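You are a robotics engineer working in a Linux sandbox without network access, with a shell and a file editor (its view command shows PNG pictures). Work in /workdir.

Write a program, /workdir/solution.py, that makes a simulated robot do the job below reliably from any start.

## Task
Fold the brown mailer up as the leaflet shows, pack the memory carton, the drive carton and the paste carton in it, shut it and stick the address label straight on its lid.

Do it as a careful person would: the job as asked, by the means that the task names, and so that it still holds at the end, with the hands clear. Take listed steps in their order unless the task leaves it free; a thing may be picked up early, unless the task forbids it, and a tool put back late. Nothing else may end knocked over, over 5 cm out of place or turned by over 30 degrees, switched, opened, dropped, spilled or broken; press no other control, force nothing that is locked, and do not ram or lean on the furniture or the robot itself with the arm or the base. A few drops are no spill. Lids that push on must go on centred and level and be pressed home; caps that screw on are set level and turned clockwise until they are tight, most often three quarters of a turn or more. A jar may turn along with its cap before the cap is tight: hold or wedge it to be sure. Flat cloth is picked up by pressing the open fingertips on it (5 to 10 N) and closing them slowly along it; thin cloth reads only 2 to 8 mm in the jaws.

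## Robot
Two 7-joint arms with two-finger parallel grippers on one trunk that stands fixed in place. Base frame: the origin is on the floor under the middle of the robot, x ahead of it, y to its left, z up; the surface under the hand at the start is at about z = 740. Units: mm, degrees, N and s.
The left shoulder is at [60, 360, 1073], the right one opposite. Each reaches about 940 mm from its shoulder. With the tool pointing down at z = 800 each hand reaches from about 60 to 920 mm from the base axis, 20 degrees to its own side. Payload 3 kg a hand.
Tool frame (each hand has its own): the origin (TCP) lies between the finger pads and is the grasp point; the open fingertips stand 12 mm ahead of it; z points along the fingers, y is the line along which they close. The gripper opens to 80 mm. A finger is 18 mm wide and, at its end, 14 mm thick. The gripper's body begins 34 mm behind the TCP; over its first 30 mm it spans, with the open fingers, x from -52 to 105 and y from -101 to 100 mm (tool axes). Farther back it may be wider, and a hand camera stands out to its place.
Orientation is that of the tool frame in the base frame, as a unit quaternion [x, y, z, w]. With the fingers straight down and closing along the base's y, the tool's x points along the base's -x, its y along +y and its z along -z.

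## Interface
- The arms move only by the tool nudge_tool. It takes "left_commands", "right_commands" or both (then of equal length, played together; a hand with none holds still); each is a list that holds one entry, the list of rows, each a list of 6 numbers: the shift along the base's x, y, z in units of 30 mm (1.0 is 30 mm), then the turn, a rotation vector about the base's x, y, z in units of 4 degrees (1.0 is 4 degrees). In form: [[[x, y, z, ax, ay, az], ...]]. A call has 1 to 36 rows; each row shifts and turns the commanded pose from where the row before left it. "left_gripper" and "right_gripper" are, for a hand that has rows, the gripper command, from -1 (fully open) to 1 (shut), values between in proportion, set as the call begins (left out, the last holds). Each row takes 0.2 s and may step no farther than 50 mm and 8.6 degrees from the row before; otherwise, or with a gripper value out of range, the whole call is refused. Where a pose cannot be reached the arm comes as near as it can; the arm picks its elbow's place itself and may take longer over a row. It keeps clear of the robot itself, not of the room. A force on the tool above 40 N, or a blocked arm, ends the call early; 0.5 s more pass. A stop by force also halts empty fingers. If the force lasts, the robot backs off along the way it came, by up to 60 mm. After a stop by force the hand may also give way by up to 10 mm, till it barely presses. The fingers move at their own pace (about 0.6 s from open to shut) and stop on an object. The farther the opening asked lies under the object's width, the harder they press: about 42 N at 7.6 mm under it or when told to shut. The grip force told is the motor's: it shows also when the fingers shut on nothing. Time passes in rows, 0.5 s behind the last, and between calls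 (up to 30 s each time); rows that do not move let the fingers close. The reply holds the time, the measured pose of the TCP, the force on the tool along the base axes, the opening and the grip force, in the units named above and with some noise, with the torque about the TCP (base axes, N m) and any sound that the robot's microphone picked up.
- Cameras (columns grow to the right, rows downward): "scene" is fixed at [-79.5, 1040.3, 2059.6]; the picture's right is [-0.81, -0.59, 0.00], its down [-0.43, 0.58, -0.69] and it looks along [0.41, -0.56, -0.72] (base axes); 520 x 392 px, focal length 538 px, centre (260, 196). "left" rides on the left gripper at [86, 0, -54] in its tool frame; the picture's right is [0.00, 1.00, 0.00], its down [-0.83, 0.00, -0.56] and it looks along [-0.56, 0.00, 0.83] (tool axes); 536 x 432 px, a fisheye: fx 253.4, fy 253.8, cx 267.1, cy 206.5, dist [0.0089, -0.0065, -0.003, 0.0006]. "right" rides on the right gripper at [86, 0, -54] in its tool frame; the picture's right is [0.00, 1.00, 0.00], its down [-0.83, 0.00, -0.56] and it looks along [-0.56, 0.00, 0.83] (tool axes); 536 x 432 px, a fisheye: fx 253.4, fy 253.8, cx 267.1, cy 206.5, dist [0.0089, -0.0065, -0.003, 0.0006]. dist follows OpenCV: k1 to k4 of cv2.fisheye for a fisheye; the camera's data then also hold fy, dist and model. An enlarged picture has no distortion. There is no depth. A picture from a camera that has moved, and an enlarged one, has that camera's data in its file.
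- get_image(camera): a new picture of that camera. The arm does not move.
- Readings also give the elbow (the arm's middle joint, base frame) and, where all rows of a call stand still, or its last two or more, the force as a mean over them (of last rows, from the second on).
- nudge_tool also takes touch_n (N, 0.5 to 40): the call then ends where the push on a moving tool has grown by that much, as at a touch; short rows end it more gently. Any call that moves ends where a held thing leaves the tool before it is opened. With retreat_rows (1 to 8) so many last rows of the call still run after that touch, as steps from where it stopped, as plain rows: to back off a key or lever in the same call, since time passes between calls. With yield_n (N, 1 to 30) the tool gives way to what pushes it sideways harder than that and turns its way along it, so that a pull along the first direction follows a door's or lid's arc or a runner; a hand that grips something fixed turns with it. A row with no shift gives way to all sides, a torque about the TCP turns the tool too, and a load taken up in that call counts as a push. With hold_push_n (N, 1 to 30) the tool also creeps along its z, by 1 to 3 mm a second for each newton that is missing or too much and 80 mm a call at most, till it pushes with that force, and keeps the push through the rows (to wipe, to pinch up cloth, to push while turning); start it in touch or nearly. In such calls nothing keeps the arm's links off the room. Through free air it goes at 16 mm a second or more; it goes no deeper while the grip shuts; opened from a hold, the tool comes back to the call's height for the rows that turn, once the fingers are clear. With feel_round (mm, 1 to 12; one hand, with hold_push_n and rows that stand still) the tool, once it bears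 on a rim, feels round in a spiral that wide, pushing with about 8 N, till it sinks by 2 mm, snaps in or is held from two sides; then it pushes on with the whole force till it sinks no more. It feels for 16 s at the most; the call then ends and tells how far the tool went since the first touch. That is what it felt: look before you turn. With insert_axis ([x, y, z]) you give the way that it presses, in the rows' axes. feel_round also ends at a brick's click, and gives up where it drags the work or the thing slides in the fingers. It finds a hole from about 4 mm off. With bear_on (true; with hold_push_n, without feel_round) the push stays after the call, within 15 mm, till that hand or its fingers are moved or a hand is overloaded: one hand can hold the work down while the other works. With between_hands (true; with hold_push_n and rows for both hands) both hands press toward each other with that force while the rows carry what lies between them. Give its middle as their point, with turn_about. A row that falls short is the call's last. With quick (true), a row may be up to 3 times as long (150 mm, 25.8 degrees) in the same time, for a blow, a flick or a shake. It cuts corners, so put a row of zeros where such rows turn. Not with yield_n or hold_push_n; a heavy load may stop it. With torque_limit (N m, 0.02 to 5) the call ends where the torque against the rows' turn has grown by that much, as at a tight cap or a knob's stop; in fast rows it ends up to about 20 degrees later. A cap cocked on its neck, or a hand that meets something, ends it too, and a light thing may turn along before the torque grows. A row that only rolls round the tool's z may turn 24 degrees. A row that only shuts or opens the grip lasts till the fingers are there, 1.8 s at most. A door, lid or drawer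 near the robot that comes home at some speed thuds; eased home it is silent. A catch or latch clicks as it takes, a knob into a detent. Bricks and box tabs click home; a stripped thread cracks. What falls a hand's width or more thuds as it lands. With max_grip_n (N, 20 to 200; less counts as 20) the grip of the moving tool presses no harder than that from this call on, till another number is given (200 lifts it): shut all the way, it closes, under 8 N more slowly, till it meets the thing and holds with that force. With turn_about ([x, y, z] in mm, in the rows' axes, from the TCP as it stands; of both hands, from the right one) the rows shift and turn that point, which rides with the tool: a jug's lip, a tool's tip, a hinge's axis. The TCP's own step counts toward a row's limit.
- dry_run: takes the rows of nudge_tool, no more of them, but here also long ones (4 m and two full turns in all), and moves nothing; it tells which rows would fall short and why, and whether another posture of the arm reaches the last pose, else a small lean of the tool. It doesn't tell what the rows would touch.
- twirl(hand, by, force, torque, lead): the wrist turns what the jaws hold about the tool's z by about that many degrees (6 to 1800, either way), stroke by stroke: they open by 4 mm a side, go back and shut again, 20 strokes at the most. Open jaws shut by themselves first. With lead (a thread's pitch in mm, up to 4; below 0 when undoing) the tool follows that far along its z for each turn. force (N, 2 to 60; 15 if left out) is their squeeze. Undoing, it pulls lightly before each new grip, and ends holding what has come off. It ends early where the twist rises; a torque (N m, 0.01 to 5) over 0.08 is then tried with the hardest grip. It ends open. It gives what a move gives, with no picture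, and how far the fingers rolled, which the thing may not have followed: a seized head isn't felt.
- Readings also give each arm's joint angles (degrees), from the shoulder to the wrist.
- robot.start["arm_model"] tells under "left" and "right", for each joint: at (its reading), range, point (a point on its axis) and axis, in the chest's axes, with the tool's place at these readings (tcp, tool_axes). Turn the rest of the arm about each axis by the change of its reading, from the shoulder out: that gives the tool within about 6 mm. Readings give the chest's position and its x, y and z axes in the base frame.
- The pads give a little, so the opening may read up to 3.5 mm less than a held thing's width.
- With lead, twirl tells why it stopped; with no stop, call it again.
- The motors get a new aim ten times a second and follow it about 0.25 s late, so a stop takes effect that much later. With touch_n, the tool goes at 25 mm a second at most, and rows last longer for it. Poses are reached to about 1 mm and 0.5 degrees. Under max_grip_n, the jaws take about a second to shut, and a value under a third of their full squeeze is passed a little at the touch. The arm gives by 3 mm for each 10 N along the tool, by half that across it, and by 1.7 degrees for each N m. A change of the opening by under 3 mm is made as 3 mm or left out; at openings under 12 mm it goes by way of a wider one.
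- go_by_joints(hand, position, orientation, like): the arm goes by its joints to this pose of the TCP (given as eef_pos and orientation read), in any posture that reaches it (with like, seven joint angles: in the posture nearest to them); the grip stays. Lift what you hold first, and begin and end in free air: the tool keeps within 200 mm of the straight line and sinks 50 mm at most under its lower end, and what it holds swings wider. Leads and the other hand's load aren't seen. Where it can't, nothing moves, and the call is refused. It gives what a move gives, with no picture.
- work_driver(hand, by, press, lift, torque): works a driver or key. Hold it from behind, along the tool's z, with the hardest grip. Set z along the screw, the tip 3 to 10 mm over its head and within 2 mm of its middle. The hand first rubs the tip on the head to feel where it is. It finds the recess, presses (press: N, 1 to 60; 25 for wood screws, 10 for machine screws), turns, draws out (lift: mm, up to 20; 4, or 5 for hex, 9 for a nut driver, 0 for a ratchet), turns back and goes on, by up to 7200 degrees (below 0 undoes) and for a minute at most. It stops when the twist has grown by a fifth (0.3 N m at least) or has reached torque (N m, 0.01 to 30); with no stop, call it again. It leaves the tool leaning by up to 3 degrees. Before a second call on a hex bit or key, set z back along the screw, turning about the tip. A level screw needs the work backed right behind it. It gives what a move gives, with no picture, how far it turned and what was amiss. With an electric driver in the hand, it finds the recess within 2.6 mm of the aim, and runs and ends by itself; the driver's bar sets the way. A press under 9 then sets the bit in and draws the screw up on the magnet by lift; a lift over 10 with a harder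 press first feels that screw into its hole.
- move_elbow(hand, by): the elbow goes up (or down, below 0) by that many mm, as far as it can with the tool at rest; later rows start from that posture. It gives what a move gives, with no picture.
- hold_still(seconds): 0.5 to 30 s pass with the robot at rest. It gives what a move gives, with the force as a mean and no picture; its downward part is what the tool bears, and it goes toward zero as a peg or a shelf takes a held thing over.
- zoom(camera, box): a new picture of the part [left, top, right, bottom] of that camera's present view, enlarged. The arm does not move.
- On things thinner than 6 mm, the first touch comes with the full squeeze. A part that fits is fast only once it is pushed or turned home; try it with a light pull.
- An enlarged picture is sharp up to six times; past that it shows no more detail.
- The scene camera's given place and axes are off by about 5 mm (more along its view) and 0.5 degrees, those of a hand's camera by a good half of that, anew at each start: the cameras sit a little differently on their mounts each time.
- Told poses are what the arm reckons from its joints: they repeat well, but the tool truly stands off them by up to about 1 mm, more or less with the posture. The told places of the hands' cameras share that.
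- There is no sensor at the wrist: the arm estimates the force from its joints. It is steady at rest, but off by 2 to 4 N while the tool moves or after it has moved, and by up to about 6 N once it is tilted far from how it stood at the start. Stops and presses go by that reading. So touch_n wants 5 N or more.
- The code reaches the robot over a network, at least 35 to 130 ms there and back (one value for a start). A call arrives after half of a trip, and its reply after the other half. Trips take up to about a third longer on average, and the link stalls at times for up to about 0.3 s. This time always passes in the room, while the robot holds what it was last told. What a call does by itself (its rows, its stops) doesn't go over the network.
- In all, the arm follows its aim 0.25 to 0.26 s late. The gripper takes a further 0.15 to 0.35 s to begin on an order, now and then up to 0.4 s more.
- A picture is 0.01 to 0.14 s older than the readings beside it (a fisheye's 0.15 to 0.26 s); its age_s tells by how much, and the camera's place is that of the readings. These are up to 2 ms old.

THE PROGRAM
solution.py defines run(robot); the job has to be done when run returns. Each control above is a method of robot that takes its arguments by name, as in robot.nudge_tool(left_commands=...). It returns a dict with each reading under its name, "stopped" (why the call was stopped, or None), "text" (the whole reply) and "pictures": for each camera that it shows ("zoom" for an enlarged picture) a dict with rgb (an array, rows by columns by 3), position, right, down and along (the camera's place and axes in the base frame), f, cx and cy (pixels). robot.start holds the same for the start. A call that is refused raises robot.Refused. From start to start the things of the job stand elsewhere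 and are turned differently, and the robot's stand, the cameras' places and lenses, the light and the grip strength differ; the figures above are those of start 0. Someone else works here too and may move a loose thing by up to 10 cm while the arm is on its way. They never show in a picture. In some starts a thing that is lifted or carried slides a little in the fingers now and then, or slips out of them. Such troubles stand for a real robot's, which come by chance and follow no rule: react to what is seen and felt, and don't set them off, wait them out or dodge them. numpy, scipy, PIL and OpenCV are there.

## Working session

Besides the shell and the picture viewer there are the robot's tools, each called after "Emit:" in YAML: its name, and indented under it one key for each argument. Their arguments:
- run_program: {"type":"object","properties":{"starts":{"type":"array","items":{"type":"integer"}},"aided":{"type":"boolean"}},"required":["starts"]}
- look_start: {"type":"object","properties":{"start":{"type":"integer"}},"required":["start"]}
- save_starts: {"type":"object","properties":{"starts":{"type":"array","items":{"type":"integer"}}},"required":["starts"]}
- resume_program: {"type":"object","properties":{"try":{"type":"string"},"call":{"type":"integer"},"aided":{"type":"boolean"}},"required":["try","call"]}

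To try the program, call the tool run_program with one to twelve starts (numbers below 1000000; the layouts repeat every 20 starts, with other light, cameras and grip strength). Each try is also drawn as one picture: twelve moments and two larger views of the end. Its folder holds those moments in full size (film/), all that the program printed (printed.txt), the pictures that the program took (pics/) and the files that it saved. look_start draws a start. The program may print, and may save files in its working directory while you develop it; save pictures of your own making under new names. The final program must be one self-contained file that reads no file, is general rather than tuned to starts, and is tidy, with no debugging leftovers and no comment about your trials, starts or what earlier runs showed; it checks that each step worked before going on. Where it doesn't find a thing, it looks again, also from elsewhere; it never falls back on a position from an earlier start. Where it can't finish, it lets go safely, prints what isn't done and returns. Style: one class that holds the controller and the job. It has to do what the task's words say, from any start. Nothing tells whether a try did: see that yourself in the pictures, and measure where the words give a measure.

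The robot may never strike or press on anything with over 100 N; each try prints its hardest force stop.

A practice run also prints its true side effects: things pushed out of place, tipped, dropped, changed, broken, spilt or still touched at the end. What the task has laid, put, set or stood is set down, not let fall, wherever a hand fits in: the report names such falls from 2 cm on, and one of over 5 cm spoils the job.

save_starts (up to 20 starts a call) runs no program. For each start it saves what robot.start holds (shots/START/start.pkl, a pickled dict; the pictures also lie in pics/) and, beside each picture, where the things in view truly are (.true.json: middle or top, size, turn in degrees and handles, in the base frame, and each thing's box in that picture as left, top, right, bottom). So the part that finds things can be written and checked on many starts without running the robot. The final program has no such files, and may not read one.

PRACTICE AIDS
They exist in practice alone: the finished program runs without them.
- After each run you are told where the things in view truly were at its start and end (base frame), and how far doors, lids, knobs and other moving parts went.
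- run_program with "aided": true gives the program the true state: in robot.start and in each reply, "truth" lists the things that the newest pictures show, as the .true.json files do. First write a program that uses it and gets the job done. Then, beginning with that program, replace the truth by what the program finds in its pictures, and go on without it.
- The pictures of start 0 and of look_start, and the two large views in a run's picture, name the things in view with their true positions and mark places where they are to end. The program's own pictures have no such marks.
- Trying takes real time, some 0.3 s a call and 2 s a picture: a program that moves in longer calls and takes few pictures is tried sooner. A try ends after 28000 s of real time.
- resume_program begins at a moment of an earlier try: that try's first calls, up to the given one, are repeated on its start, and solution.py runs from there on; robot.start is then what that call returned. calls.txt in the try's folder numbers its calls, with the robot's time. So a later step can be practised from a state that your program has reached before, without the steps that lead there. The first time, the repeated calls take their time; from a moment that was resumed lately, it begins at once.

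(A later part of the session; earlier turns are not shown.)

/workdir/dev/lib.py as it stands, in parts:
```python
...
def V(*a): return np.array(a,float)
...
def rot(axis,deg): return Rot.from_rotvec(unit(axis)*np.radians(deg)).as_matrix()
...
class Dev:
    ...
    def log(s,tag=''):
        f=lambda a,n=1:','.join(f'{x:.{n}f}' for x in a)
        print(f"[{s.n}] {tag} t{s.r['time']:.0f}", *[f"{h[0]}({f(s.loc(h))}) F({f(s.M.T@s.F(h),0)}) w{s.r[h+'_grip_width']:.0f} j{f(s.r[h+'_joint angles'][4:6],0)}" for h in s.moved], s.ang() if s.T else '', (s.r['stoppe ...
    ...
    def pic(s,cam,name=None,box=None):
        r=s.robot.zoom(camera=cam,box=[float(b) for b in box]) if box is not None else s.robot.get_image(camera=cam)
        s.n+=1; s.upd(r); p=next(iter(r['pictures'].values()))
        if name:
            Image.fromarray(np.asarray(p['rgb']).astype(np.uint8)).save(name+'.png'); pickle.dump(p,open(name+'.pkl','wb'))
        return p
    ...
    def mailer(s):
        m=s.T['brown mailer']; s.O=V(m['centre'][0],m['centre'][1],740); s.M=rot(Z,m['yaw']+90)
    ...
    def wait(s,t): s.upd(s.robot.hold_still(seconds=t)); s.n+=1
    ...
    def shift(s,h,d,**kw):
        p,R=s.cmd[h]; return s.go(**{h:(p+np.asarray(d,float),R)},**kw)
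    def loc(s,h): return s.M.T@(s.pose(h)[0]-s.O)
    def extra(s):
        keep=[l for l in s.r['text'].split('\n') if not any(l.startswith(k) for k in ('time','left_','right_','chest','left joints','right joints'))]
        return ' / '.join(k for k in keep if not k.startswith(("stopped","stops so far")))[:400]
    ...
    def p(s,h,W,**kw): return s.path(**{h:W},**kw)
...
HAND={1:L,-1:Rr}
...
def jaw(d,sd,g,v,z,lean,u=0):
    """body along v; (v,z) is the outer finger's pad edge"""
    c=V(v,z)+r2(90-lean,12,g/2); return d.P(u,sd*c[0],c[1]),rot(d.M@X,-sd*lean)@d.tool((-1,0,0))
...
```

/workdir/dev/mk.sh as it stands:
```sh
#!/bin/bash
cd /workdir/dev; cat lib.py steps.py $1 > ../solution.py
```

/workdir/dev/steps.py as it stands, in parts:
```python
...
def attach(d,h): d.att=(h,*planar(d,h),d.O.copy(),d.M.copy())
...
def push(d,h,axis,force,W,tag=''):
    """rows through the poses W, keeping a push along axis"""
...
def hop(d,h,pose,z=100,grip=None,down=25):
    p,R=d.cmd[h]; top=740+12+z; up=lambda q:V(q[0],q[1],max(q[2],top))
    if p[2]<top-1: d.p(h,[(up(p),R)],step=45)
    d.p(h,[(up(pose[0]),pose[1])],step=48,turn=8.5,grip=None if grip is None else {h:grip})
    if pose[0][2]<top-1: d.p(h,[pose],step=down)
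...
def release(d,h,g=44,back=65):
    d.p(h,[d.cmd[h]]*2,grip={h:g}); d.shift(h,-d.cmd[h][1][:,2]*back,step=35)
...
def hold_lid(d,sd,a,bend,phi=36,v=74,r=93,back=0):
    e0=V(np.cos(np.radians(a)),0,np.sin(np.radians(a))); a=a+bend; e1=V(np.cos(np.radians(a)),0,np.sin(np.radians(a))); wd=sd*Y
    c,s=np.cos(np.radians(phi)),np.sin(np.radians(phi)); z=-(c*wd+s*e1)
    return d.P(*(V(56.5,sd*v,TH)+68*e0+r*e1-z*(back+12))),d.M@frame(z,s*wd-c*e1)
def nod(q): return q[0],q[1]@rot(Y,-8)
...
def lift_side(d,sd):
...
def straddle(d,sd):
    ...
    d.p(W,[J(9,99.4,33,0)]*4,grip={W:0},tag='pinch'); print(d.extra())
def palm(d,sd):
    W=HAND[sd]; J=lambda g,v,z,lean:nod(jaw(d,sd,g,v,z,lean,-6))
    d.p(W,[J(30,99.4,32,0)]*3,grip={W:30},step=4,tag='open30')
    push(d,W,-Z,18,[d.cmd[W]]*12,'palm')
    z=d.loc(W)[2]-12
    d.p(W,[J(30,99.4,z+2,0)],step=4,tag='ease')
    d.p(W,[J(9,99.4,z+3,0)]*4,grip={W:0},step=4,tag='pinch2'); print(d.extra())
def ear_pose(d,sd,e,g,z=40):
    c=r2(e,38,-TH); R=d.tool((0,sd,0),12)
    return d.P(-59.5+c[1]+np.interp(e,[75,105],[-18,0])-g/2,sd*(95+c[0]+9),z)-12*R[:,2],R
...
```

Emit:
run_program:
  starts: [11,31,51]
  aided: true

```text
start 11: the program ran to its end; ended at 282 s after 167 calls; force stops 0; side effects: parcel lid is still touched; parcel flap is still touched; parcel right dust is still touched; picture: runs/060_start11/film.png
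truly, at the start (base frame, mm): brown mailer middle [428.0, 93.0, 741.0], turned -80.0 degrees; memory carton middle [384.0, -212.0, 748.0], turned 17.0 degrees; brown mailer inside top [431.0, 93.0, 743.0], turned -80.0 degrees; drive carton middle [577.0, -258.0, 748.0], turned 14.0 degrees; paste carton middle [723.0, -181.0, 748.0], turned 47.0 degrees; address label middle [685.0, 341.0, 815.0], turned -119.0 degrees; brown mailer left back ear middle [493.0, 227.0, 741.0], turned to 0.0 degrees (shut 90.0, open 0.0); brown mailer back wall middle [517.0, 109.0, 741.0], turned to -0.0 degrees (shut 90.0, open 0.0); brown mailer left outer wall middle [404.0, 223.0, 741.0], turned to -0.0 degrees (shut 90.0, open 0.0); brown mailer left lid wing middle [584.0, 235.0, 741.0], turned to 0.0 degrees (shut 90.0, open 0.0); brown mailer lid middle [604.0, 125.0, 741.0], turned to -0.0 degrees (shut 90.0, open 0.0); brown mailer left wall top middle [397.0, 260.0, 741.0], turned to 0.0 degrees (shut 90.0, open 0.0); brown mailer left inner wall middle [390.0, 296.0, 741.0], turned to 0.0 degrees (shut 90.0, open 0.0); brown mailer left front ear middle [318.0, 194.0, 741.0], turned to -0.0 degrees (shut 90.0, open 0.0); brown mailer front wall middle [339.0, 76.0, 741.0], turned to 0.0 degrees (shut 90.0, open 0.0); brown mailer right back ear middle [537.0, -9.0, 741.0], turned to 0.0 degrees (shut 90.0, open 0.0)
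truly, at the end (base frame, mm): brown mailer middle [481.0, 76.0, 743.0], turned -90.0 degrees; memory carton middle [384.0, -212.0, 748.0], turned 17.0 degrees; brown mailer inside top [485.0, 76.0, 745.0], turned -90.0 degrees; drive carton middle [577.0, -258.0, 748.0], turned 14.0 degrees; address label middle [685.0, 341.0, 815.0], turned -119.0 degrees; brown mailer left inner wall middle [480.0, 190.0, 821.0], turned to 73.5 degrees (shut 90.0, open 0.0); brown mailer right lid wing middle [533.0, -38.0, 863.0], turned to 1.9 degrees (shut 90.0, open 0.0); brown mailer left lid wing middle [533.0, 187.0, 868.0], turned to -1.4 degrees (shut 90.0, open 0.0); brown mailer left wall top middle [480.0, 218.0, 802.0], turned to 25.6 degrees (shut 90.0, open 0.0); brown mailer left front ear middle [447.0, 172.0, 779.0], turned to 86.8 degrees (shut 90.0, open 0.0); brown mailer left back ear middle [513.0, 173.0, 779.0], turned to 84.9 degrees (shut 90.0, open 0.0); brown mailer left outer wall middle [480.0, 196.0, 772.0], turned to 50.3 degrees (shut 90.0, open 0.0); brown mailer tuck flap middle [522.0, 73.0, 950.0], turned to -0.0 degrees (shut 90.0, open 0.0); brown mailer lid middle [533.0, 74.0, 866.0], turned to 9.5 degrees (shut 90.0, open 0.0); brown mailer front wall middle [422.0, 75.0, 777.0], turned to 85.8 degrees (shut 90.0, open 0.0); brown mailer right back ear middle [514.0, -21.0, 775.0], turned to 85.9 degrees (shut 90.0, open 0.0)
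truly, parts that move: brown mailer left back ear turns from 90 (shut) to 0 (open) degrees: 0 at the start, -0.1 to 147.8 on the way, 84.9 at the end; brown mailer back wall turns from 90 (shut) to 0 (open) degrees: -0 at the start, -0 to 87.5 on the way, 85.3 at the end; brown mailer left outer wall turns from 90 (shut) to 0 (open) degrees: -0 at the start, -0.8 to 90.5 on the way, 50.3 at the end; brown mailer left lid wing turns from 90 (shut) to 0 (open) degrees: 0 at the start, -2.3 to 0.3 on the way, -1.4 at the end; brown mailer lid turns from 90 (shut) to 0 (open) degrees: -0 at the start, -0.1 to 12.4 on the way, 9.5 at the end; brown mailer left wall top turns from 90 (shut) to 0 (open) degrees: 0 at the start, -0.5 to 54.4 on the way, 25.6 at the end; brown mailer left inner wall turns from 90 (shut) to 0 (open) degrees: 0 at the start, 0 to 137.9 on the way, 73.5 at the end; brown mailer left front ear turns from 90 (shut) to 0 (open) degrees: -0 at the start, -13.6 to 151.4 on the way, 86.8 at the end
2,194.0,53.6) F(-1,0,-0) w45 j84,23 LBE=84 LFE=87 LIW=51 LWT=5 L=10 RBE=86 RLW=3 | M [482, 72, 741] -89 t0  
[147] grasp t246 l(-0.1,194.0,53.7) F(-1,-2,0) w3 j84,24 LBE=84 LFE=87 LIW=58 LWT=6 L=10 RBE=86 RLW=3 | M [482, 73, 741] -89 t0  
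[148] carry50 t248 l(-0.1,137.8,112.0) F(-1,1,-2) w3 j-4,19 LBE=84 LFE=87 LIW=46 LLW=-2 LOW=47 LWT=6 L=11 RBE=86 RLW=3 | M [482, 73, 742] -89 t0  
[149] carry t250 l(-0.8,75.2,125.2) F(-4,4,5) w3 j-11,39 BW=85 LBE=89 LFE=89 LIW=30 LOW=85 LWT=3 L=12 RLW=3 | M [480, 71, 741] -90 t0  
[153] rest t259 l(-0.4,136.4,159.7) F(-1,-0,-1) w58 j-20,26 LBE=84 LFE=87 LIW=44 LOW=45 LWT=3 L=12 RBE=86 RLW=2 | M [480, 72, 741] -90 t0  
CALL 153
[155] s1 t264 l(-6.3,138.2,67.6) F(-3,3,1) w59 j5,-1 LBE=85 LFE=87 LIW=86 LOW=59 LWT=10 L=11 RBE=86 RLW=2 | M [480, 72, 741] -90 t0  
[156] s2 t265 l(-5.5,93.1,77.1) F(-0,0,0) w58 j12,-6 FW=86 LBE=89 LFE=89 LIW=78 LOW=86 LWT=9 L=11 RLW=3 | M [480, 72, 741] -90 t0  
[157] s3 t267 l(-6.1,73.2,71.4) F(-1,0,0) w58 j-43,4 FW=86 LBE=89 LFE=89 LIW=93 LOW=89 LWT=12 L=11 RLW=3 | M [481, 73, 741] -89 t0  
[158] s5 t268 l(-5.8,78.9,50.2) F(-1,-2,1) w39 j-64,18 FW=86 LBE=89 LFE=89 LIW=127 LOW=88 LWT=13 L=11 RLW=4 | M [481, 71, 741] -89 t0  
[159] s6 t270 l(-5.7,86.1,47.7) F(-1,-4,-1) w25 j-67,20 FW=86 LBE=90 LFE=90 LIW=138 LOW=90 LWT=16 L=10 RLW=3 | M [481, 73, 741] -90 t0  
[160] pinch t271 l(-5.7,94.6,46.9) F(-1,-1,0) w10 j-68,20 FW=86 LBE=90 LFE=90 LIW=126 LOW=90 LWT=50 L=10 RLW=3 | M [481, 75, 742] -90 t0  

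[161] open30 t273 l(-5.8,84.7,45.4) F(-1,2,-1) w30 j-71,23 FW=86 LBE=89 LFE=89 LIW=116 LOW=89 LWT=36 L=10 RLW=3 | M [481, 74, 742] -90 t0  
[162] palm t276 l(-5.8,84.1,42.9) F(-1,2,16) w31 j-72,24 FW=86 LBE=89 LFE=89 LIW=108 LOW=89 LWT=46 L=10 RLW=3 | M [481, 74, 741] -90 t0  
  STOP 163 stopped in row 2 (left hand): the held thing left the tool; the commanded pose is now the measured one
[163] ease t277 l(-6.1,84.9,44.3) F(-1,-1,-1) w30 j-74,25 FW=86 LBE=89 LFE=89 LIW=116 LOW=89 LWT=38 L=10 RLW=3 | M [481, 73, 742] -90 t0 stopped in row 2 (left hand): the held thing left the tool; the comman 
[164] pinch2 t279 l(-6.2,94.7,45.5) F(-1,-1,-1) w9 j-78,28 FW=86 LBE=90 LFE=90 LIW=124 LOW=90 LWT=54 L=9 RLW=2 | M [481, 75, 742] -90 t1  

[166] up t282 l(-6.1,94.2,115.6) F(-0,-0,-1) w40 j-58,29 FW=86 LBE=85 LFE=87 LIW=74 LOW=50 LWT=26 L=10 RLW=2 | M [481, 76, 743] -90 t1  
[167] look t282 l(-6.1,94.2,115.6) F(-0,-0,-1) w40 j-58,29 FW=86 LBE=85 LFE=87 LIW=74 LOW=50 LWT=26 L=10 RLW=2 | M [481, 76, 743] -90 t1

start 31: the program ran to its end; ended at 288 s after 167 calls; force stops 0; side effects: parcel lid is still touched; parcel flap is still touched; parcel right dust is still touched; picture: runs/060_start31/film.png
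truly, at the start (base frame, mm): brown mailer middle [428.0, 93.0, 741.0], turned -80.0 degrees; memory carton middle [384.0, -212.0, 748.0], turned 17.0 degrees; brown mailer inside top [431.0, 93.0, 743.0], turned -80.0 degrees; drive carton middle [577.0, -257.0, 748.0], turned 14.0 degrees; paste carton middle [723.0, -181.0, 748.0], turned 47.0 degrees; address label middle [685.0, 341.0, 815.0], turned -119.0 degrees; brown mailer left back ear middle [493.0, 227.0, 741.0], turned to 0.0 degrees (shut 90.0, open 0.0); brown mailer left lid wing middle [584.0, 236.0, 741.0], turned to 0.0 degrees (shut 90.0, open 0.0); brown mailer left outer wall middle [403.0, 223.0, 741.0], turned to -0.0 degrees (shut 90.0, open 0.0); brown mailer left wall top middle [397.0, 260.0, 741.0], turned to 0.0 degrees (shut 90.0, open 0.0); brown mailer back wall middle [517.0, 109.0, 741.0], turned to -0.0 degrees (shut 90.0, open 0.0); brown mailer lid middle [604.0, 125.0, 741.0], turned to -0.0 degrees (shut 90.0, open 0.0); brown mailer left inner wall middle [390.0, 296.0, 741.0], turned to 0.0 degrees (shut 90.0, open 0.0); brown mailer right inner wall middle [465.0, -110.0, 741.0], turned to 0.0 degrees (shut 90.0, open 0.0); label feeder middle [720.0, 321.0, 777.0], turned -119.0 degrees; brown mailer right wall top middle [458.0, -74.0, 741.0], turned to 0.0 degrees (shut 90.0, open 0.0)
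truly, at the end (base frame, mm): brown mailer middle [477.0, 76.0, 742.0], turned -90.0 degrees; memory carton middle [384.0, -212.0, 748.0], turned 17.0 degrees; brown mailer inside top [481.0, 76.0, 743.0], turned -90.0 degrees; drive carton middle [577.0, -257.0, 748.0], turned 14.0 degrees; paste carton middle [723.0, -181.0, 748.0], turned 47.0 degrees; address label middle [685.0, 341.0, 815.0], turned -119.0 degrees; brown mailer left wall top middle [476.0, 171.0, 812.0], turned to 69.7 degrees (shut 90.0, open 0.0); brown mailer right lid wing middle [532.0, -36.0, 864.0], turned to 0.8 degrees (shut 90.0, open 0.0); brown mailer left lid wing middle [531.0, 188.0, 865.0], turned to -1.4 degrees (shut 90.0, open 0.0); brown mailer left inner wall middle [476.0, 166.0, 779.0], turned to 106.7 degrees (shut 90.0, open 0.0); brown mailer left outer wall middle [476.0, 174.0, 777.0], turned to 89.7 degrees (shut 90.0, open 0.0); brown mailer left front ear middle [443.0, 171.0, 777.0], turned to 89.5 degrees (shut 90.0, open 0.0); brown mailer left back ear middle [510.0, 171.0, 777.0], turned to 89.5 degrees (shut 90.0, open 0.0); brown mailer tuck flap middle [520.0, 75.0, 949.0], turned to 0.0 degrees (shut 90.0, open 0.0); brown mailer lid middle [531.0, 76.0, 864.0], turned to 12.1 degrees (shut 90.0, open 0.0); brown mailer front wall middle [418.0, 76.0, 776.0], turned to 85.9 degrees (shut 90.0, open 0.0)
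truly, parts that move: brown mailer left back ear turns from 90 (shut) to 0 (open) degrees: 0 at the start, 0 to 148.9 on the way, 89.5 at the end; brown mailer left lid wing turns from 90 (shut) to 0 (open) degrees: 0 at the start, -1.4 to 0.2 on the way, -1.4 at the end; brown mailer left outer wall turns from 90 (shut) to 0 (open) degrees: -0 at the start, -0.2 to 90.3 on the way, 89.7 at the end; brown mailer left wall top turns from 90 (shut) to 0 (open) degrees: 0 at the start, -0.5 to 98.4 on the way, 69.7 at the end; brown mailer back wall turns from 90 (shut) to 0 (open) degrees: -0 at the start, -0 to 85.8 on the way, 85.5 at the end; brown mailer lid turns from 90 (shut) to 0 (open) degrees: -0 at the start, -0 to 13.1 on the way, 12.1 at the end; brown mailer left inner wall turns from 90 (shut) to 0 (open) degrees: 0 at the start, 0 to 106.7 on the way, 106.7 at the end; brown mailer right inner wall turns from 90 (shut) to 0 (open) degrees: 0 at the start, 0 to 0 on the way, -0 at the end
 LBE=84 LFE=89 LIW=32 LWT=79 L=12 RBE=85 RLW=2 | M [478, 73, 741] -89 t0  
[143] free t246 l(-0.4,236.5,84.5) F(-2,0,0) w0 j17,19 LBE=84 LFE=89 LIW=14 LWT=40 L=12 RBE=85 RLW=2 | M [478, 73, 741] -89 t0  
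[145] insert t249 l(0.3,194.8,53.4) F(-0,0,1) w45 j86,24 LBE=84 LFE=89 LIW=14 LWT=40 L=12 RBE=85 RLW=2 | M [478, 73, 741] -89 t0  
[147] grasp t252 l(0.1,193.2,53.9) F(-0,-2,0) w3 j86,24 LBE=84 LFE=89 LIW=20 LWT=44 L=12 RBE=85 RLW=2 | M [478, 75, 741] -89 t0  
[148] carry50 t254 l(0.1,138.0,110.7) F(-3,5,2) w3 j-2,18 LBE=84 LFE=89 LIW=12 LOW=46 LWT=41 L=12 RBE=85 | M [477, 76, 742] -89 t0  
[149] carry t256 l(-0.0,75.9,123.7) F(-3,4,4) w3 j-7,38 BW=84 LBE=89 LFE=89 LIW=5 LOW=86 LWT=25 L=13 | M [477, 74, 742] -90 t0  
[153] rest t265 l(0.7,136.7,159.4) F(1,-1,2) w58 j-23,26 LBE=85 LFE=89 LIW=13 LOW=46 LWT=34 L=13 RBE=85 | M [477, 75, 742] -90 t0  
CALL 153
[155] s1 t269 l(-5.6,139.2,67.2) F(-1,1,3) w58 j-13,-1 LBE=85 LFE=89 LIW=22 LOW=59 LWT=69 L=12 RBE=85 | M [477, 75, 741] -89 t0  
[156] s2 t271 l(-5.7,93.5,76.8) F(-0,3,1) w58 j-5,-7 FW=86 LBE=90 LFE=90 LIW=19 LOW=90 LWT=58 L=12 | M [476, 75, 742] -89 t0  
[157] s3 t273 l(-5.7,73.7,70.2) F(-1,-1,1) w58 j-45,3 FW=86 LBE=90 LFE=90 LIW=25 LOW=90 LWT=76 L=12 | M [477, 74, 741] -89 t0  
[158] s5 t274 l(-5.6,78.5,50.0) F(-4,1,4) w40 j-64,18 FW=86 LBE=90 LFE=90 LIW=39 LOW=90 LWT=98 L=12 | M [477, 74, 741] -89 t0  
[159] s6 t275 l(-5.3,87.2,47.0) F(-1,-2,2) w22 j-68,19 FW=86 LBE=90 LFE=90 LIW=62 LOW=90 LWT=98 L=12 | M [477, 74, 741] -89 t0  
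[160] pinch t277 l(-5.0,92.6,47.4) F(-0,-7,7) w19 j-69,19 FW=86 LBE=89 LFE=89 LIW=75 LOW=89 LWT=90 L=12 | M [477, 77, 741] -90 t0  

[161] open30 t278 l(-5.7,85.3,44.6) F(-2,3,2) w31 j-73,23 FW=86 LBE=90 LFE=90 LIW=62 LOW=90 LWT=90 L=12 | M [477, 76, 742] -90 t0  
[162] palm t281 l(-5.6,84.9,38.5) F(-3,3,19) w30 j-74,24 BW=86 FW=86 LBE=90 LFE=90 LIW=58 LOW=90 LWT=97 L=12 | M [477, 76, 741] -90 t0  
[163] ease t282 l(-6.2,84.6,40.4) F(-1,4,-0) w31 j-76,26 BW=86 FW=86 LBE=90 LFE=90 LIW=59 LOW=90 LWT=95 L=12 | M [477, 75, 742] -90 t0  
[164] pinch2 t284 l(-5.4,94.1,43.4) F(-2,-1,6) w13 j-80,29 FW=86 LBE=90 LFE=90 LIW=102 LOW=90 LWT=72 L=12 | M [477, 76, 742] -90 t0  

  !! 165 left err 3.1 1.1 
  !! 166 left err 2.7 1.2 
[166] up t288 l(-6.3,95.4,112.0) F(-1,2,1) w40 j-63,31 FW=86 LBE=90 LFE=90 LIW=107 LOW=90 LWT=70 L=12 | M [477, 76, 742] -90 t0  
[167] look t288 l(-6.3,95.4,112.0) F(-1,2,1) w40 j-63,31 FW=86 LBE=90 LFE=90 LIW=107 LOW=90 LWT=70 L=12 | M [477, 76, 742] -90 t0

start 51: the program ran to its end; ended at 290 s after 166 calls; force stops 0; side effects: parcel lid is still touched; parcel right dust is still touched; picture: runs/060_start51/film.png
truly, at the start (base frame, mm): brown mailer middle [428.0, 93.0, 741.0], turned -80.0 degrees; memory carton middle [384.0, -212.0, 748.0], turned 17.0 degrees; brown mailer inside top [431.0, 93.0, 743.0], turned -80.0 degrees; drive carton middle [577.0, -257.0, 748.0], turned 14.0 degrees; paste carton middle [723.0, -181.0, 748.0], turned 47.0 degrees; address label middle [685.0, 341.0, 815.0], turned -119.0 degrees; brown mailer left lid wing middle [584.0, 236.0, 741.0], turned to 0.0 degrees (shut 90.0, open 0.0); label feeder middle [720.0, 321.0, 777.0], turned -119.0 degrees; brown mailer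 left back ear middle [493.0, 227.0, 741.0], turned to 0.0 degrees (shut 90.0, open 0.0); brown mailer lid middle [604.0, 125.0, 741.0], turned to -0.0 degrees (shut 90.0, open 0.0); brown mailer tuck flap middle [688.0, 141.0, 741.0], turned to -0.0 degrees (shut 90.0, open 0.0); brown mailer back wall middle [517.0, 109.0, 741.0], turned to -0.0 degrees (shut 90.0, open 0.0); brown mailer right inner wall middle [465.0, -110.0, 741.0], turned to 0.0 degrees (shut 90.0, open 0.0); brown mailer left outer wall middle [403.0, 223.0, 741.0], turned to -0.0 degrees (shut 90.0, open 0.0); brown mailer left wall top middle [397.0, 260.0, 741.0], turned to 0.0 degrees (shut 90.0, open 0.0); brown mailer right wall top middle [458.0, -74.0, 741.0], turned to 0.0 degrees (shut 90.0, open 0.0)
truly, at the end (base frame, mm): brown mailer middle [478.0, 73.0, 742.0], turned -90.0 degrees; memory carton middle [384.0, -212.0, 748.0], turned 17.0 degrees; brown mailer inside top [482.0, 73.0, 743.0], turned -90.0 degrees; drive carton middle [577.0, -257.0, 748.0], turned 14.0 degrees; paste carton middle [723.0, -181.0, 748.0], turned 47.0 degrees; address label middle [685.0, 341.0, 815.0], turned -119.0 degrees; brown mailer left wall top middle [477.0, 168.0, 811.0], turned to 69.4 degrees (shut 90.0, open 0.0); brown mailer right lid wing middle [530.0, -39.0, 864.0], turned to 1.6 degrees (shut 90.0, open 0.0); brown mailer left lid wing middle [530.0, 185.0, 864.0], turned to -1.4 degrees (shut 90.0, open 0.0); brown mailer left inner wall middle [477.0, 164.0, 779.0], turned to 109.3 degrees (shut 90.0, open 0.0); brown mailer left outer wall middle [477.0, 171.0, 776.0], turned to 89.9 degrees (shut 90.0, open 0.0); brown mailer left front ear middle [444.0, 168.0, 776.0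], turned to 89.5 degrees (shut 90.0, open 0.0); brown mailer left back ear middle [510.0, 168.0, 775.0], turned to 89.5 degrees (shut 90.0, open 0.0); brown mailer tuck flap middle [519.0, 73.0, 948.0], turned to 0.0 degrees (shut 90.0, open 0.0); brown mailer lid middle [530.0, 73.0, 864.0], turned to 10.3 degrees (shut 90.0, open 0.0); brown mailer front wall middle [419.0, 72.0, 775.0], turned to 86.0 degrees (shut 90.0, open 0.0)
truly, parts that move: brown mailer left lid wing turns from 90 (shut) to 0 (open) degrees: 0 at the start, -2.7 to 0.2 on the way, -1.4 at the end; brown mailer left back ear turns from 90 (shut) to 0 (open) degrees: 0 at the start, -0.1 to 148.9 on the way, 89.5 at the end; brown mailer lid turns from 90 (shut) to 0 (open) degrees: -0 at the start, -0 to 11.4 on the way, 10.3 at the end; brown mailer tuck flap turns from 90 (shut) to 0 (open) degrees: -0 at the start, -0 to -0 on the way, 0 at the end; brown mailer back wall turns from 90 (shut) to 0 (open) degrees: -0 at the start, -0 to 87.8 on the way, 87.7 at the end; brown mailer right inner wall turns from 90 (shut) to 0 (open) degrees: 0 at the start, 0 to 0 on the way, -0 at the end; brown mailer left outer wall turns from 90 (shut) to 0 (open) degrees: -0 at the start, -1.7 to 90.1 on the way, 89.9 at the end; brown mailer left wall top turns from 90 (shut) to 0 (open) degrees: 0 at the start, -0.6 to 98.6 on the way, 69.4 at the end
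BE=84 LFE=88 LIW=44 LWT=69 L=10 RBE=86 RLW=3 | M [480, 71, 741] -89 t0  
[142] free t247 l(-0.3,234.5,85.5) F(-4,-1,0) w0 j17,20 LBE=84 LFE=88 LIW=21 LWT=35 L=10 RBE=86 RLW=3 | M [480, 71, 741] -89 t0  
[144] insert t250 l(-0.5,192.5,53.8) F(-1,2,2) w45 j85,23 LBE=84 LFE=88 LIW=21 LWT=35 L=9 RBE=86 RLW=3 | M [480, 71, 741] -89 t0  
[146] grasp t253 l(-0.3,191.9,53.2) F(-1,0,1) w3 j85,24 LBE=84 LFE=88 LIW=26 LWT=39 L=9 RBE=86 RLW=3 | M [480, 72, 741] -89 t0  
[147] carry50 t256 l(-0.6,136.1,111.5) F(-3,-1,-2) w3 j-3,19 LBE=85 LFE=88 LIW=17 LLW=-3 LOW=47 LWT=34 L=9 RBE=86 RLW=2 | M [479, 73, 742] -89 t1  
[148] carry t258 l(-1.2,74.1,122.8) F(-6,0,-3) w3 j-9,38 BW=86 LBE=89 LFE=89 LIW=8 LOW=88 LWT=20 L=11 RLW=2 | M [477, 71, 742] -90 t0  
[152] rest t266 l(-0.2,135.2,159.6) F(-4,-2,-1) w58 j-21,26 LBE=85 LFE=88 LIW=18 LOW=47 LWT=28 L=11 RBE=86 | M [477, 73, 742] -90 t0  
CALL 152
[154] s1 t271 l(-6.8,137.3,68.1) F(1,1,2) w58 j-5,-1 LBE=86 LFE=88 LIW=32 LOW=60 LWT=59 L=11 RBE=86 | M [477, 72, 741] -89 t0  
[155] s2 t272 l(-7.3,92.7,76.8) F(1,1,2) w58 j2,-6 FW=86 LBE=89 LFE=89 LIW=28 LOW=89 LWT=51 L=10 | M [477, 72, 742] -89 t0  
[156] s3 t275 l(-7.1,72.1,70.4) F(-1,-2,-0) w58 j-42,3 FW=86 LBE=89 LFE=89 LIW=37 LOW=89 LWT=66 L=10 RLW=2 | M [477, 71, 741] -89 t0  
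[157] s5 t276 l(-7.2,77.8,49.9) F(-4,-0,2) w41 j-64,19 FW=86 LBE=89 LFE=90 LIW=41 LOW=89 LWT=97 L=10 RLW=2 | M [477, 71, 741] -89 t0  
[158] s6 t278 l(-7.1,85.8,47.3) F(-3,-2,3) w24 j-68,20 FW=86 LBE=90 LFE=90 LIW=59 LOW=90 LWT=99 L=10 RLW=2 | M [478, 71, 741] -89 t0  
[159] pinch t279 l(-6.9,91.6,47.8) F(-3,-5,7) w17 j-69,19 FW=86 LBE=89 LFE=89 LIW=83 LOW=89 LWT=84 L=10 RLW=2 | M [478, 73, 741] -90 t0  

[160] open30 t280 l(-7.4,83.7,45.4) F(-3,2,1) w30 j-72,23 FW=86 LBE=90 LFE=90 LIW=68 LOW=90 LWT=84 L=10 RLW=2 | M [478, 73, 742] -89 t0  
[161] palm t283 l(-7.2,83.5,38.6) F(-3,0,17) w31 j-74,24 BW=88 FW=86 LBE=90 LFE=90 LIW=62 LOW=90 LWT=92 L=10 RLW=2 | M [478, 73, 741] -89 t0  
[162] ease t284 l(-6.0,83.7,40.2) F(-4,0,1) w30 j-77,26 FW=86 LBE=89 LFE=89 LIW=65 LOW=89 LWT=90 L=10 RLW=2 | M [478, 72, 742] -90 t0  
[163] pinch2 t286 l(-5.9,94.2,43.4) F(-5,1,9) w9 j-80,30 FW=86 LBE=90 LFE=90 LIW=108 LOW=90 LWT=72 L=10 | M [478, 73, 741] -90 t0  

[165] up t290 l(-6.1,94.4,111.0) F(-3,0,1) w40 j-63,31 FW=86 LBE=90 LFE=90 LIW=109 LOW=90 LWT=69 L=10 | M [478, 73, 742] -90 t0  
[166] look t290 l(-6.1,94.4,111.0) F(-3,0,1) w40 j-63,31 FW=86 LBE=90 LFE=90 LIW=109 LOW=90 LWT=69 L=10 | M [478, 73, 742] -90 t0
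```

```bash
cd /workdir && for s in 11 31 51; do echo == $s; grep -A8 "unpinned" runs/060_start$s/printed.txt | cut -c1-150; grep "^dz\|STOP\|!!\|repin" runs/060_start$s/printed.txt | tr '\n' '|' | cut -c1-600; echo; done; python dev/mont.py 2>/dev/null; cat dev/mont.py
```

```text
== 11
[129] unpinned t216 l(-2.2,201.1,54.1) F(-0,1,-1) w80 j16,14 LBE=84 LFE=87 L=10 RBE=86 RLW=2 | M [481, 73, 742] -90 t0  
dz0.0 e-0.2,0.1 F4 r-3.6
[136] lift t228 l(-0.8,228.8,59.9) F(-2,5,1) w0 j24,16 LBE=84 LFE=87 LIW=27 LWT=16 L=11 RBE=86 RLW=3 | M [482, 70, 741] -89 t0  
[140] lift2 t235 l(0.1,219.9,64.7) F(-1,2,-1) w0 j22,17 LBE=84 LFE=87 LIW=36 LOW=3 LWT=17 L=10 RBE=86 RLW=3 | M [482, 71, 741] -89 t0  
[141] arc t237 l(0.2,161.6,69.7) F(-3,2,-1) w0 j20,19 LBE=84 LFE=87 LIW=97 LWT=15 L=10 RBE=86 RLW=3 | M [482, 71, 741] -89 t0  
[143] free t240 l(0.4,235.4,85.1) F(-1,1,-1) w0 j16,20 LBE=84 LFE=87 LIW=51 LWT=5 L=10 RBE=86 RLW=3 | M [482, 72, 741] -89 t0  
[145] insert t243 l(-0.2,194.0,53.6) F(-1,0,-0) w45 j84,23 LBE=84 LFE=87 LIW=51 LWT=5 L=10 RBE=86 RLW=3 | M [482, 72, 741] -89 t0  
[147] grasp t246 l(-0.1,194.0,53.7) F(-1,-2,0) w3 j84,24 LBE=84 LFE=87 LIW=58 LWT=6 L=10 RBE=86 RLW=3 | M [482, 73, 741] -89 t0  
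[148] carry50 t248 l(-0.1,137.8,112.0) F(-1,1,-2) w3 j-4,19 LBE=84 LFE=87 LIW=46 LLW=-2 LOW=47 LWT=6 L=11 RBE=86 RLW=3 | M [482, 73, 742] -89 t0  
dz0.4 e0.8,-0.1 F9 r-0.7|dz0.4 e1.0,-0.6 F9 r-2.8|dz0.2 e-0.0,0.4 F9 r3.4|dz0.1 e-0.4,-0.0 F9 r3.6|  !! 112 left err 2.9 0.4 |dz0.0 e-0.2,0.1 F4 r-3.6|  STOP 163 stopped in row 2 (left hand): the held thing left the tool; the commanded pose is now the measured one|

== 31
[128] unpinned t221 l(-4.1,200.5,56.1) F(-3,1,1) w80 j19,13 LBE=84 LFE=89 L=12 RBE=85 | M [478, 74, 741] -89 t0  
dz0.4 e1.2,0.8 F6 r-3.2
[136] lift t234 l(-0.8,230.3,61.0) F(-2,4,1) w0 j25,16 LBE=84 LFE=89 LIW=23 LWT=20 L=12 RBE=85 RLW=2 | M [478, 73, 741] -89 t0  
[140] lift2 t240 l(-0.1,221.2,65.1) F(-1,4,3) w0 j24,17 LBE=84 LFE=89 LIW=26 LOW=4 LWT=25 L=12 RBE=85 RLW=2 | M [478, 73, 741] -89 t0  
[141] arc t243 l(-0.1,162.4,69.0) F(-0,3,2) w0 j21,18 LBE=84 LFE=89 LIW=32 LWT=79 L=12 RBE=85 RLW=2 | M [478, 73, 741] -89 t0  
[143] free t246 l(-0.4,236.5,84.5) F(-2,0,0) w0 j17,19 LBE=84 LFE=89 LIW=14 LWT=40 L=12 RBE=85 RLW=2 | M [478, 73, 741] -89 t0  
[145] insert t249 l(0.3,194.8,53.4) F(-0,0,1) w45 j86,24 LBE=84 LFE=89 LIW=14 LWT=40 L=12 RBE=85 RLW=2 | M [478, 73, 741] -89 t0  
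[147] grasp t252 l(0.1,193.2,53.9) F(-0,-2,0) w3 j86,24 LBE=84 LFE=89 LIW=20 LWT=44 L=12 RBE=85 RLW=2 | M [478, 75, 741] -89 t0  
[148] carry50 t254 l(0.1,138.0,110.7) F(-3,5,2) w3 j-2,18 LBE=84 LFE=89 LIW=12 LOW=46 LWT=41 L=12 RBE=85 | M [477, 76, 742] -89 t0  
dz0.1 e-0.1,0.2 F10 r-0.6|  !! 25 right err 2.7 0.0 |dz0.8 e0.8,0.5 F9 r-1.8|dz0.5 e0.1,-1.0 F9 r0.9|dz0.5 e0.1,0.2 F9 r0.9|  !! 125 right err 2.9 0.5 |dz0.4 e1.2,0.8 F6 r-3.2|  !! 165 left err 3.1 1.1 |  !! 166 left err 2.7 1.2 |

== 51
[128] unpinned t223 l(-3.8,200.9,54.7) F(-2,-0,1) w80 j17,13 LBE=84 LFE=88 L=10 RBE=86 | M [479, 74, 742] -90 t0  
dz0.2 e-0.4,-0.5 F4 r-2.8
[135] lift t235 l(-0.4,230.2,59.4) F(-2,5,2) w0 j24,16 LBE=84 LFE=88 LIW=23 LWT=20 L=10 RBE=86 RLW=2 | M [480, 70, 741] -90 t0  
[139] lift2 t242 l(0.3,219.4,64.8) F(-1,1,-1) w0 j23,17 LBE=84 LFE=88 LIW=28 LOW=3 LWT=26 L=10 RBE=86 RLW=2 | M [480, 71, 741] -90 t0  
[140] arc t244 l(-0.1,160.3,69.9) F(-3,0,-0) w0 j20,19 LBE=84 LFE=88 LIW=44 LWT=69 L=10 RBE=86 RLW=3 | M [480, 71, 741] -89 t0  
[142] free t247 l(-0.3,234.5,85.5) F(-4,-1,0) w0 j17,20 LBE=84 LFE=88 LIW=21 LWT=35 L=10 RBE=86 RLW=3 | M [480, 71, 741] -89 t0  
[144] insert t250 l(-0.5,192.5,53.8) F(-1,2,2) w45 j85,23 LBE=84 LFE=88 LIW=21 LWT=35 L=9 RBE=86 RLW=3 | M [480, 71, 741] -89 t0  
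[146] grasp t253 l(-0.3,191.9,53.2) F(-1,0,1) w3 j85,24 LBE=84 LFE=88 LIW=26 LWT=39 L=9 RBE=86 RLW=3 | M [480, 72, 741] -89 t0  
[147] carry50 t256 l(-0.6,136.1,111.5) F(-3,-1,-2) w3 j-3,19 LBE=85 LFE=88 LIW=17 LLW=-3 LOW=47 LWT=34 L=9 RBE=86 RLW=2 | M [479, 73, 742] -89 t1  
dz1.0 e-0.4,0.1 F10 r-1.6|dz0.3 e0.8,0.5 F9 r-1.0|dz1.2 e0.4,0.3 F9 r0.5|dz1.4 e-0.4,0.2 F9 r0.8|dz0.2 e-0.4,-0.5 F4 r-2.8|

import sys,glob,os
from PIL import Image, ImageDraw
# mont.py rundir cols scale names...
d=sys.argv[1]
if d=='last': d=sorted(glob.glob('/workdir/runs/*'))[-1]
elif not os.path.isdir(d): d=glob.glob(f'/workdir/runs/{d}*')[0]
cols=int(sys.argv[2]); sc=float(sys.argv[3])
fs=[]
for n in sys.argv[4:]: fs+=sorted(glob.glob(f'{d}/{n}.png'))
ims=[Image.open(f).convert('RGB') for f in fs]
w=int(max(i.size[0] for i in ims)*sc); h=int(max(i.size[1] for i in ims)*sc)
M=Image.new('RGB',(w*cols,h*((len(ims)+cols-1)//cols)))
for k,i in enumerate(ims):
    i=i.resize((int(i.size[0]*sc),int(i.size[1]*sc)),Image.LANCZOS); ImageDraw.Draw(i).text((3,3),os.path.basename(fs[k])[:-4],fill=(255,255,0))
    M.paste(i,((k%cols)*w,(k//cols)*h))
M.save('/tmp/z.png'); print(d,len(ims))
```

View /workdir/runs/060_start31/a.png

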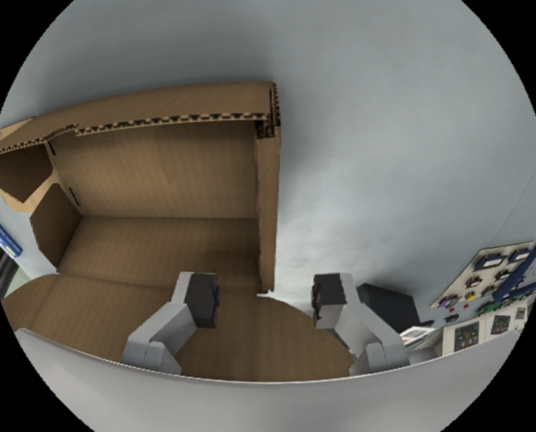

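```bash
cd /workdir && python - <<'EOF'
s=open('dev/steps.py').read()
a=s.index('def palm(d,sd):'); b=s.index('def ear_pose(')
s=s[:a]+'''def news(d):
    std=('stopped','text','time','truth','pictures','stops so far')
    print('   ',{k:v for k,v in d.r.items() if k not in std and not k.startswith(('left_','right_','chest'))},d.extra()[:150])
def palm(d,sd):
    W=HAND[sd]; J=lambda g,v,z,lean:nod(jaw(d,sd,g,v,z,lean,-6))
    d.p(W,[J(32,99.4,33,5),J(32,99.4,32,10),J(32,99.4,32,10)],grip={W:32},step=8,tag='open32')
    push(d,W,-Z,22,[J(32,99.4,32,l) for l in (10,10,10,10,10,10,8,6,4,2,0,0,0,0)],'palm'); news(d)
    z=d.loc(W)[2]-12
    d.p(W,[J(26,99.4,z+2.5,0)]*2,step=6,grip={W:26})
    d.p(W,[J(9,99.4,z+3,0)]*7,grip={W:0},step=4,tag='pinch2'); news(d)
def leave_wall(d,sd):
    W=HAND[sd]; d.p(W,[d.cmd[W]]*3,grip={W:40},tag='open'); news(d); d.shift(W,V(0,0,70),tag='up')
def swap_lid(d):
    hop(d,L,hold_lid(d,1,87,8,back=70),150,50)
    d.p(L,[hold_lid(d,1,87,8)],step=20)
    d.p(L,[hold_lid(d,1,87,8)]*2,grip={L:0},tag='left corner')
    d.p(Rr,[d.cmd[Rr]]*2,grip={Rr:44})
    d.p(L,[hold_lid(d,1,87,2)],step=5); push(d,L,-Z,9,[d.cmd[L]]*8,'seated'); attach(d,L)
    A=hold_lid(d,-1,87,2,v=122,r=74); B=A[0]+d.M@X*40,A[1]
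    d.p(Rr,[hold_lid(d,-1,87,2,v=105,r=100),A,B,B,B],step=15,tag='unfold')
    d.p(Rr,[A,hold_lid(d,-1,87,2,v=122,r=74,back=60)],step=25,tag='off')
'''+s[b:]
open('dev/steps.py','w').write(s)
EOF
cat > dev/e31.py <<'EOF'
def run(robot):
    d=Dev(robot); d.O=V(481.3,74.5,740); d.M=rot(Z,0.3); attach(d,Rr); news(d)
    palm(d,1); leave_wall(d,1); d.pic(L,'a')
    if d.T['left outer wall']['now']<85: return
    d.mailer(); swap_lid(d); d.pic('scene','s')
    lift_side(d,-1); print('CALL',d.n); straddle(d,-1); news(d); palm(d,-1); leave_wall(d,-1)
    release(d,L,50,70); d.pic(Rr,'b'); d.log('end'); d.wait(5); d.log()
EOF
dev/mk.sh e31.py; sed -n 158,162p runs/060_start11/calls.txt
```

```text
158 268.5 s nudge_tool
159 269.9 s nudge_tool
160 271.3 s nudge_tool
161 272.8 s nudge_tool
162 275.6 s nudge_tool
```

Emit:
resume_program:
  try: "060_start11"
  call: 160
  aided: true

```text
start 11: the program ran to its end; ended at 282 s after 7 calls; force stops 0; side effects: parcel lid is still touched; parcel flap is still touched; parcel right dust is still touched; picture: runs/061_start11/film.png
truly, at the start (base frame, mm): brown mailer middle [428.0, 93.0, 741.0], turned -80.0 degrees; memory carton middle [384.0, -212.0, 748.0], turned 17.0 degrees; brown mailer inside top [431.0, 93.0, 743.0], turned -80.0 degrees; drive carton middle [577.0, -258.0, 748.0], turned 14.0 degrees; paste carton middle [723.0, -181.0, 748.0], turned 47.0 degrees; address label middle [685.0, 341.0, 815.0], turned -119.0 degrees; brown mailer left back ear middle [493.0, 227.0, 741.0], turned to 0.0 degrees (shut 90.0, open 0.0); brown mailer back wall middle [517.0, 109.0, 741.0], turned to -0.0 degrees (shut 90.0, open 0.0); brown mailer left outer wall middle [404.0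, 223.0, 741.0], turned to -0.0 degrees (shut 90.0, open 0.0); brown mailer left lid wing middle [584.0, 235.0, 741.0], turned to 0.0 degrees (shut 90.0, open 0.0); brown mailer lid middle [604.0, 125.0, 741.0], turned to -0.0 degrees (shut 90.0, open 0.0); brown mailer left wall top middle [397.0, 260.0, 741.0], turned to 0.0 degrees (shut 90.0, open 0.0); brown mailer left inner wall middle [390.0, 296.0, 741.0], turned to 0.0 degrees (shut 90.0, open 0.0); brown mailer left front ear middle [318.0, 194.0, 741.0], turned to -0.0 degrees (shut 90.0, open 0.0); brown mailer front wall middle [339.0, 76.0, 741.0], turned to 0.0 degrees (shut 90.0, open 0.0); brown mailer right back ear middle [537.0, -9.0, 741.0], turned to 0.0 degrees (shut 90.0, open 0.0)
truly, at the end (base frame, mm): brown mailer middle [482.0, 73.0, 742.0], turned -90.0 degrees; memory carton middle [384.0, -212.0, 748.0], turned 17.0 degrees; brown mailer inside top [486.0, 73.0, 743.0], turned -90.0 degrees; drive carton middle [577.0, -258.0, 748.0], turned 14.0 degrees; address label middle [685.0, 341.0, 815.0], turned -119.0 degrees; brown mailer left inner wall middle [481.0, 181.0, 809.0], turned to 71.9 degrees (shut 90.0, open 0.0); brown mailer right lid wing middle [533.0, -39.0, 864.0], turned to 2.9 degrees (shut 90.0, open 0.0); brown mailer left lid wing middle [534.0, 186.0, 864.0], turned to -1.4 degrees (shut 90.0, open 0.0); brown mailer left wall top middle [481.0, 214.0, 798.0], turned to 44.2 degrees (shut 90.0, open 0.0); brown mailer left front ear middle [448.0, 169.0, 776.0], turned to 86.7 degrees (shut 90.0, open 0.0); brown mailer left back ear middle [514.0, 170.0, 775.0], turned to 84.7 degrees (shut 90.0, open 0.0); brown mailer left outer wall middle [481.0, 193.0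, 768.0], turned to 50.9 degrees (shut 90.0, open 0.0); brown mailer tuck flap middle [522.0, 73.0, 948.0], turned to -0.0 degrees (shut 90.0, open 0.0); brown mailer lid middle [534.0, 73.0, 864.0], turned to 10.3 degrees (shut 90.0, open 0.0); brown mailer front wall middle [423.0, 73.0, 775.0], turned to 85.8 degrees (shut 90.0, open 0.0); brown mailer right back ear middle [515.0, -23.0, 775.0], turned to 86.0 degrees (shut 90.0, open 0.0)
truly, parts that move: brown mailer left back ear turns from 90 (shut) to 0 (open) degrees: 0 at the start, -0.1 to 147.8 on the way, 84.7 at the end; brown mailer back wall turns from 90 (shut) to 0 (open) degrees: -0 at the start, -0 to 87.5 on the way, 85.3 at the end; brown mailer left outer wall turns from 90 (shut) to 0 (open) degrees: -0 at the start, -0.8 to 90.5 on the way, 50.9 at the end; brown mailer left lid wing turns from 90 (shut) to 0 (open) degrees: 0 at the start, -2.3 to 0.3 on the way, -1.4 at the end; brown mailer lid turns from 90 (shut) to 0 (open) degrees: -0 at the start, -0.1 to 12.4 on the way, 10.3 at the end; brown mailer left wall top turns from 90 (shut) to 0 (open) degrees: 0 at the start, -0.5 to 90.2 on the way, 44.2 at the end; brown mailer left inner wall turns from 90 (shut) to 0 (open) degrees: 0 at the start, 0 to 137.9 on the way, 71.9 at the end; brown mailer left front ear turns from 90 (shut) to 0 (open) degrees: -0 at the start, -13.6 to 151.4 on the way, 86.7 at the end
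    {"left joints allow a turn about the tool's z of": [290.0, -40.0], 'arm_model': {'left': {'at': [18.95, -5.73, 4.86, 139.1, 0.68, 46.6, 23.3], 'range': [[-164.0, 164.0], [-99.0, 99.0], [-164.0, 164.0], [6.0, 174.0], [-164.0, 164.0], [-33.0, 179.0], [-209.0, 119.0]], 'point': [[60.0, 360.0, 0.0], [60.0, 360.0, 0.0], [30.1, 370.2, 314.4], [105.2, 337.1, 322.6], [413.2, 203.3, 118.8], [413.2, 203.3, 118.8], [494.0, 168.5, 11.8]], 'axis': [[0.0, 0.0, -1.0], [0.3247, 0.9458, 0.0], [0.0945, -0.0324, -0.995], [0.4032, 0.9151, 0.0085], [-0.6673, 0.2877, 0.687], [0.3957, 0.9184, -0.0002], [-0.0001, 0.0002, 1.0]], 'slides': [False, False, False, False, False, False, False], 'tcp': [494.0, 168.4, -88.2], 'tool_axes': [[-1.0, 0.0002, -0.0001], [0.0002, 1.0, -0.0002], [0.0001, -0.0002, -1.0]]}, 'right': {'at': [9.91, -10.12, 5.31, 131.68, 1.12, 58.48, 14.61], 'range': [[-164.0, 164.0], [-99.0, 99.0], [-164.0, 164.0], [6.0, 174.0], [-164.0, 164.0], [-33.0, 179.0], [-209.0, 119.0]], 'point': [[60.0, -360.0, 0.0], [60.0, -360.0, 0.0], [5.3, -369.6, 311.1], [83.7, -348.1, 325.5], [441.6, -253.5, 194.5], [441.6, -253.5, 194.5], [526.7, -231.4, 87.4]], 'axis': [[0.0, 0.0, 1.0], [-0.172, 0.9851, 0.0], [-0.1731, -0.0302, 0.9844], [-0.2611, 0.9652, -0.0163], [0.8243, 0.2141, -0.524], [-0.2512, 0.9679, 0.0003], [-0.0015, -0.0001, -1.0]], 'slides': [False, False, False, False, False, False, False], 'tcp': [526.5, -231.4, -12.6], 'tool_axes': [[-1.0, 0.0011, 0.0015], [0.0011, 1.0, -0.0001], [-0.0015, -0.0001, -1.0]]}}} 
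[1] open32 t273 l(-6.2,86.4,46.1) F(-0,1,-1) w32 j-77,13 FW=86 LBE=89 LFE=89 LIW=114 LOW=88 LWT=35 L=10 RLW=3 | M [481, 73, 742] -90 t0  
[2] palm t276 l(-6.4,85.0,38.8) F(-5,7,22) w32 j-75,24 FW=86 LBE=90 LFE=91 LIW=73 LOW=90 LWT=90 L=10 RLW=3 | M [481, 73, 741] -90 t0  
    {"left joints allow a turn about the tool's z of": [290.0, -30.0]} 
[4] pinch2 t279 l(-5.2,93.6,41.4) F(-0,-2,-2) w9 j-80,29 FW=86 LBE=90 LFE=90 LIW=112 LOW=90 LWT=68 L=10 RLW=3 | M [482, 73, 741] -90 t0  
    {"left joints allow a turn about the tool's z of": [290.0, -40.0]} 
[5] open t281 l(-5.3,93.7,41.7) F(-1,-1,-2) w40 j-80,29 FW=86 LBE=89 LFE=89 LIW=97 LOW=89 LWT=63 L=10 RLW=3 | M [482, 73, 741] -90 t0  
    {"left joints allow a turn about the tool's z of": [290.0, -40.0]} 
[6] up t282 l(-5.6,94.1,111.7) F(-1,1,-2) w40 j-62,30 FW=86 LBE=85 LFE=87 LIW=72 LOW=51 LWT=44 L=10 RLW=3 | M [482, 73, 741] -90 t0
```

```bash
cd /workdir && grep -rhoi ".\{30\}\(click\|sound\|heard\|thud\|microph\).\{30\}" runs/*/printed.txt | sort | uniq -c | head; grep -n "def extra" -A4 runs/020_*/solution.py; grep -n "def log" -A3 runs/020_*/solution.py | cut -c1-330; ls runs/020_start14 runs/060_start31; python dev/mont.py 020 3 0.9 a2 a3 a4
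```

```text
79:    def extra(s):
80-        keep=[l for l in s.r['text'].split('\n') if not any(l.startswith(k) for k in ('time','left_','right_','chest','left joints','right joints'))]
81-        return ' / '.join(k for k in keep if not k.startswith(("stopped","stops so far")))[:400]
82-    def bear(s,h,n=15):
83-        s.upd(s.robot.nudge_tool(**{h+'_commands':[[[0]*6]*5]},hold_push_n=n,bear_on=True)); s.n+=1; s.cmd[h]=s.pose(h); s.moved=(h,); s.log('bear')
31:    def log(s,tag=''):
32-        f=lambda a,n=1:','.join(f'{x:.{n}f}' for x in a)
33-        print(f"[{s.n}] {tag} t{s.r['time']:.0f}", *[f"{h[0]}({f(s.loc(h))}) F({f(s.M.T@s.F(h),0)}) w{s.r[h+'_grip_width']:.0f}" for h in s.moved], s.ang() if s.T else '', (s.r['stopped'] or '')[:70], s.extra()[-110:])
34-    def path(s,left=None,right=None,step=25,turn=6,grip=None,tag='',**kw):
runs/020_start14:
a0.pkl
a0.png
a1.pkl
a1.png
a2.pkl
a2.png
a3.pkl
a3.png
a4.pkl
a4.png
a5.pkl
a5.png
calls.txt
film
film.png
pics
printed.txt
solution.py

runs/060_start31:
a.pkl
a.png
calls.txt
film
film.png
pics
printed.txt
solution.py
/workdir/runs/020_start14 3
```

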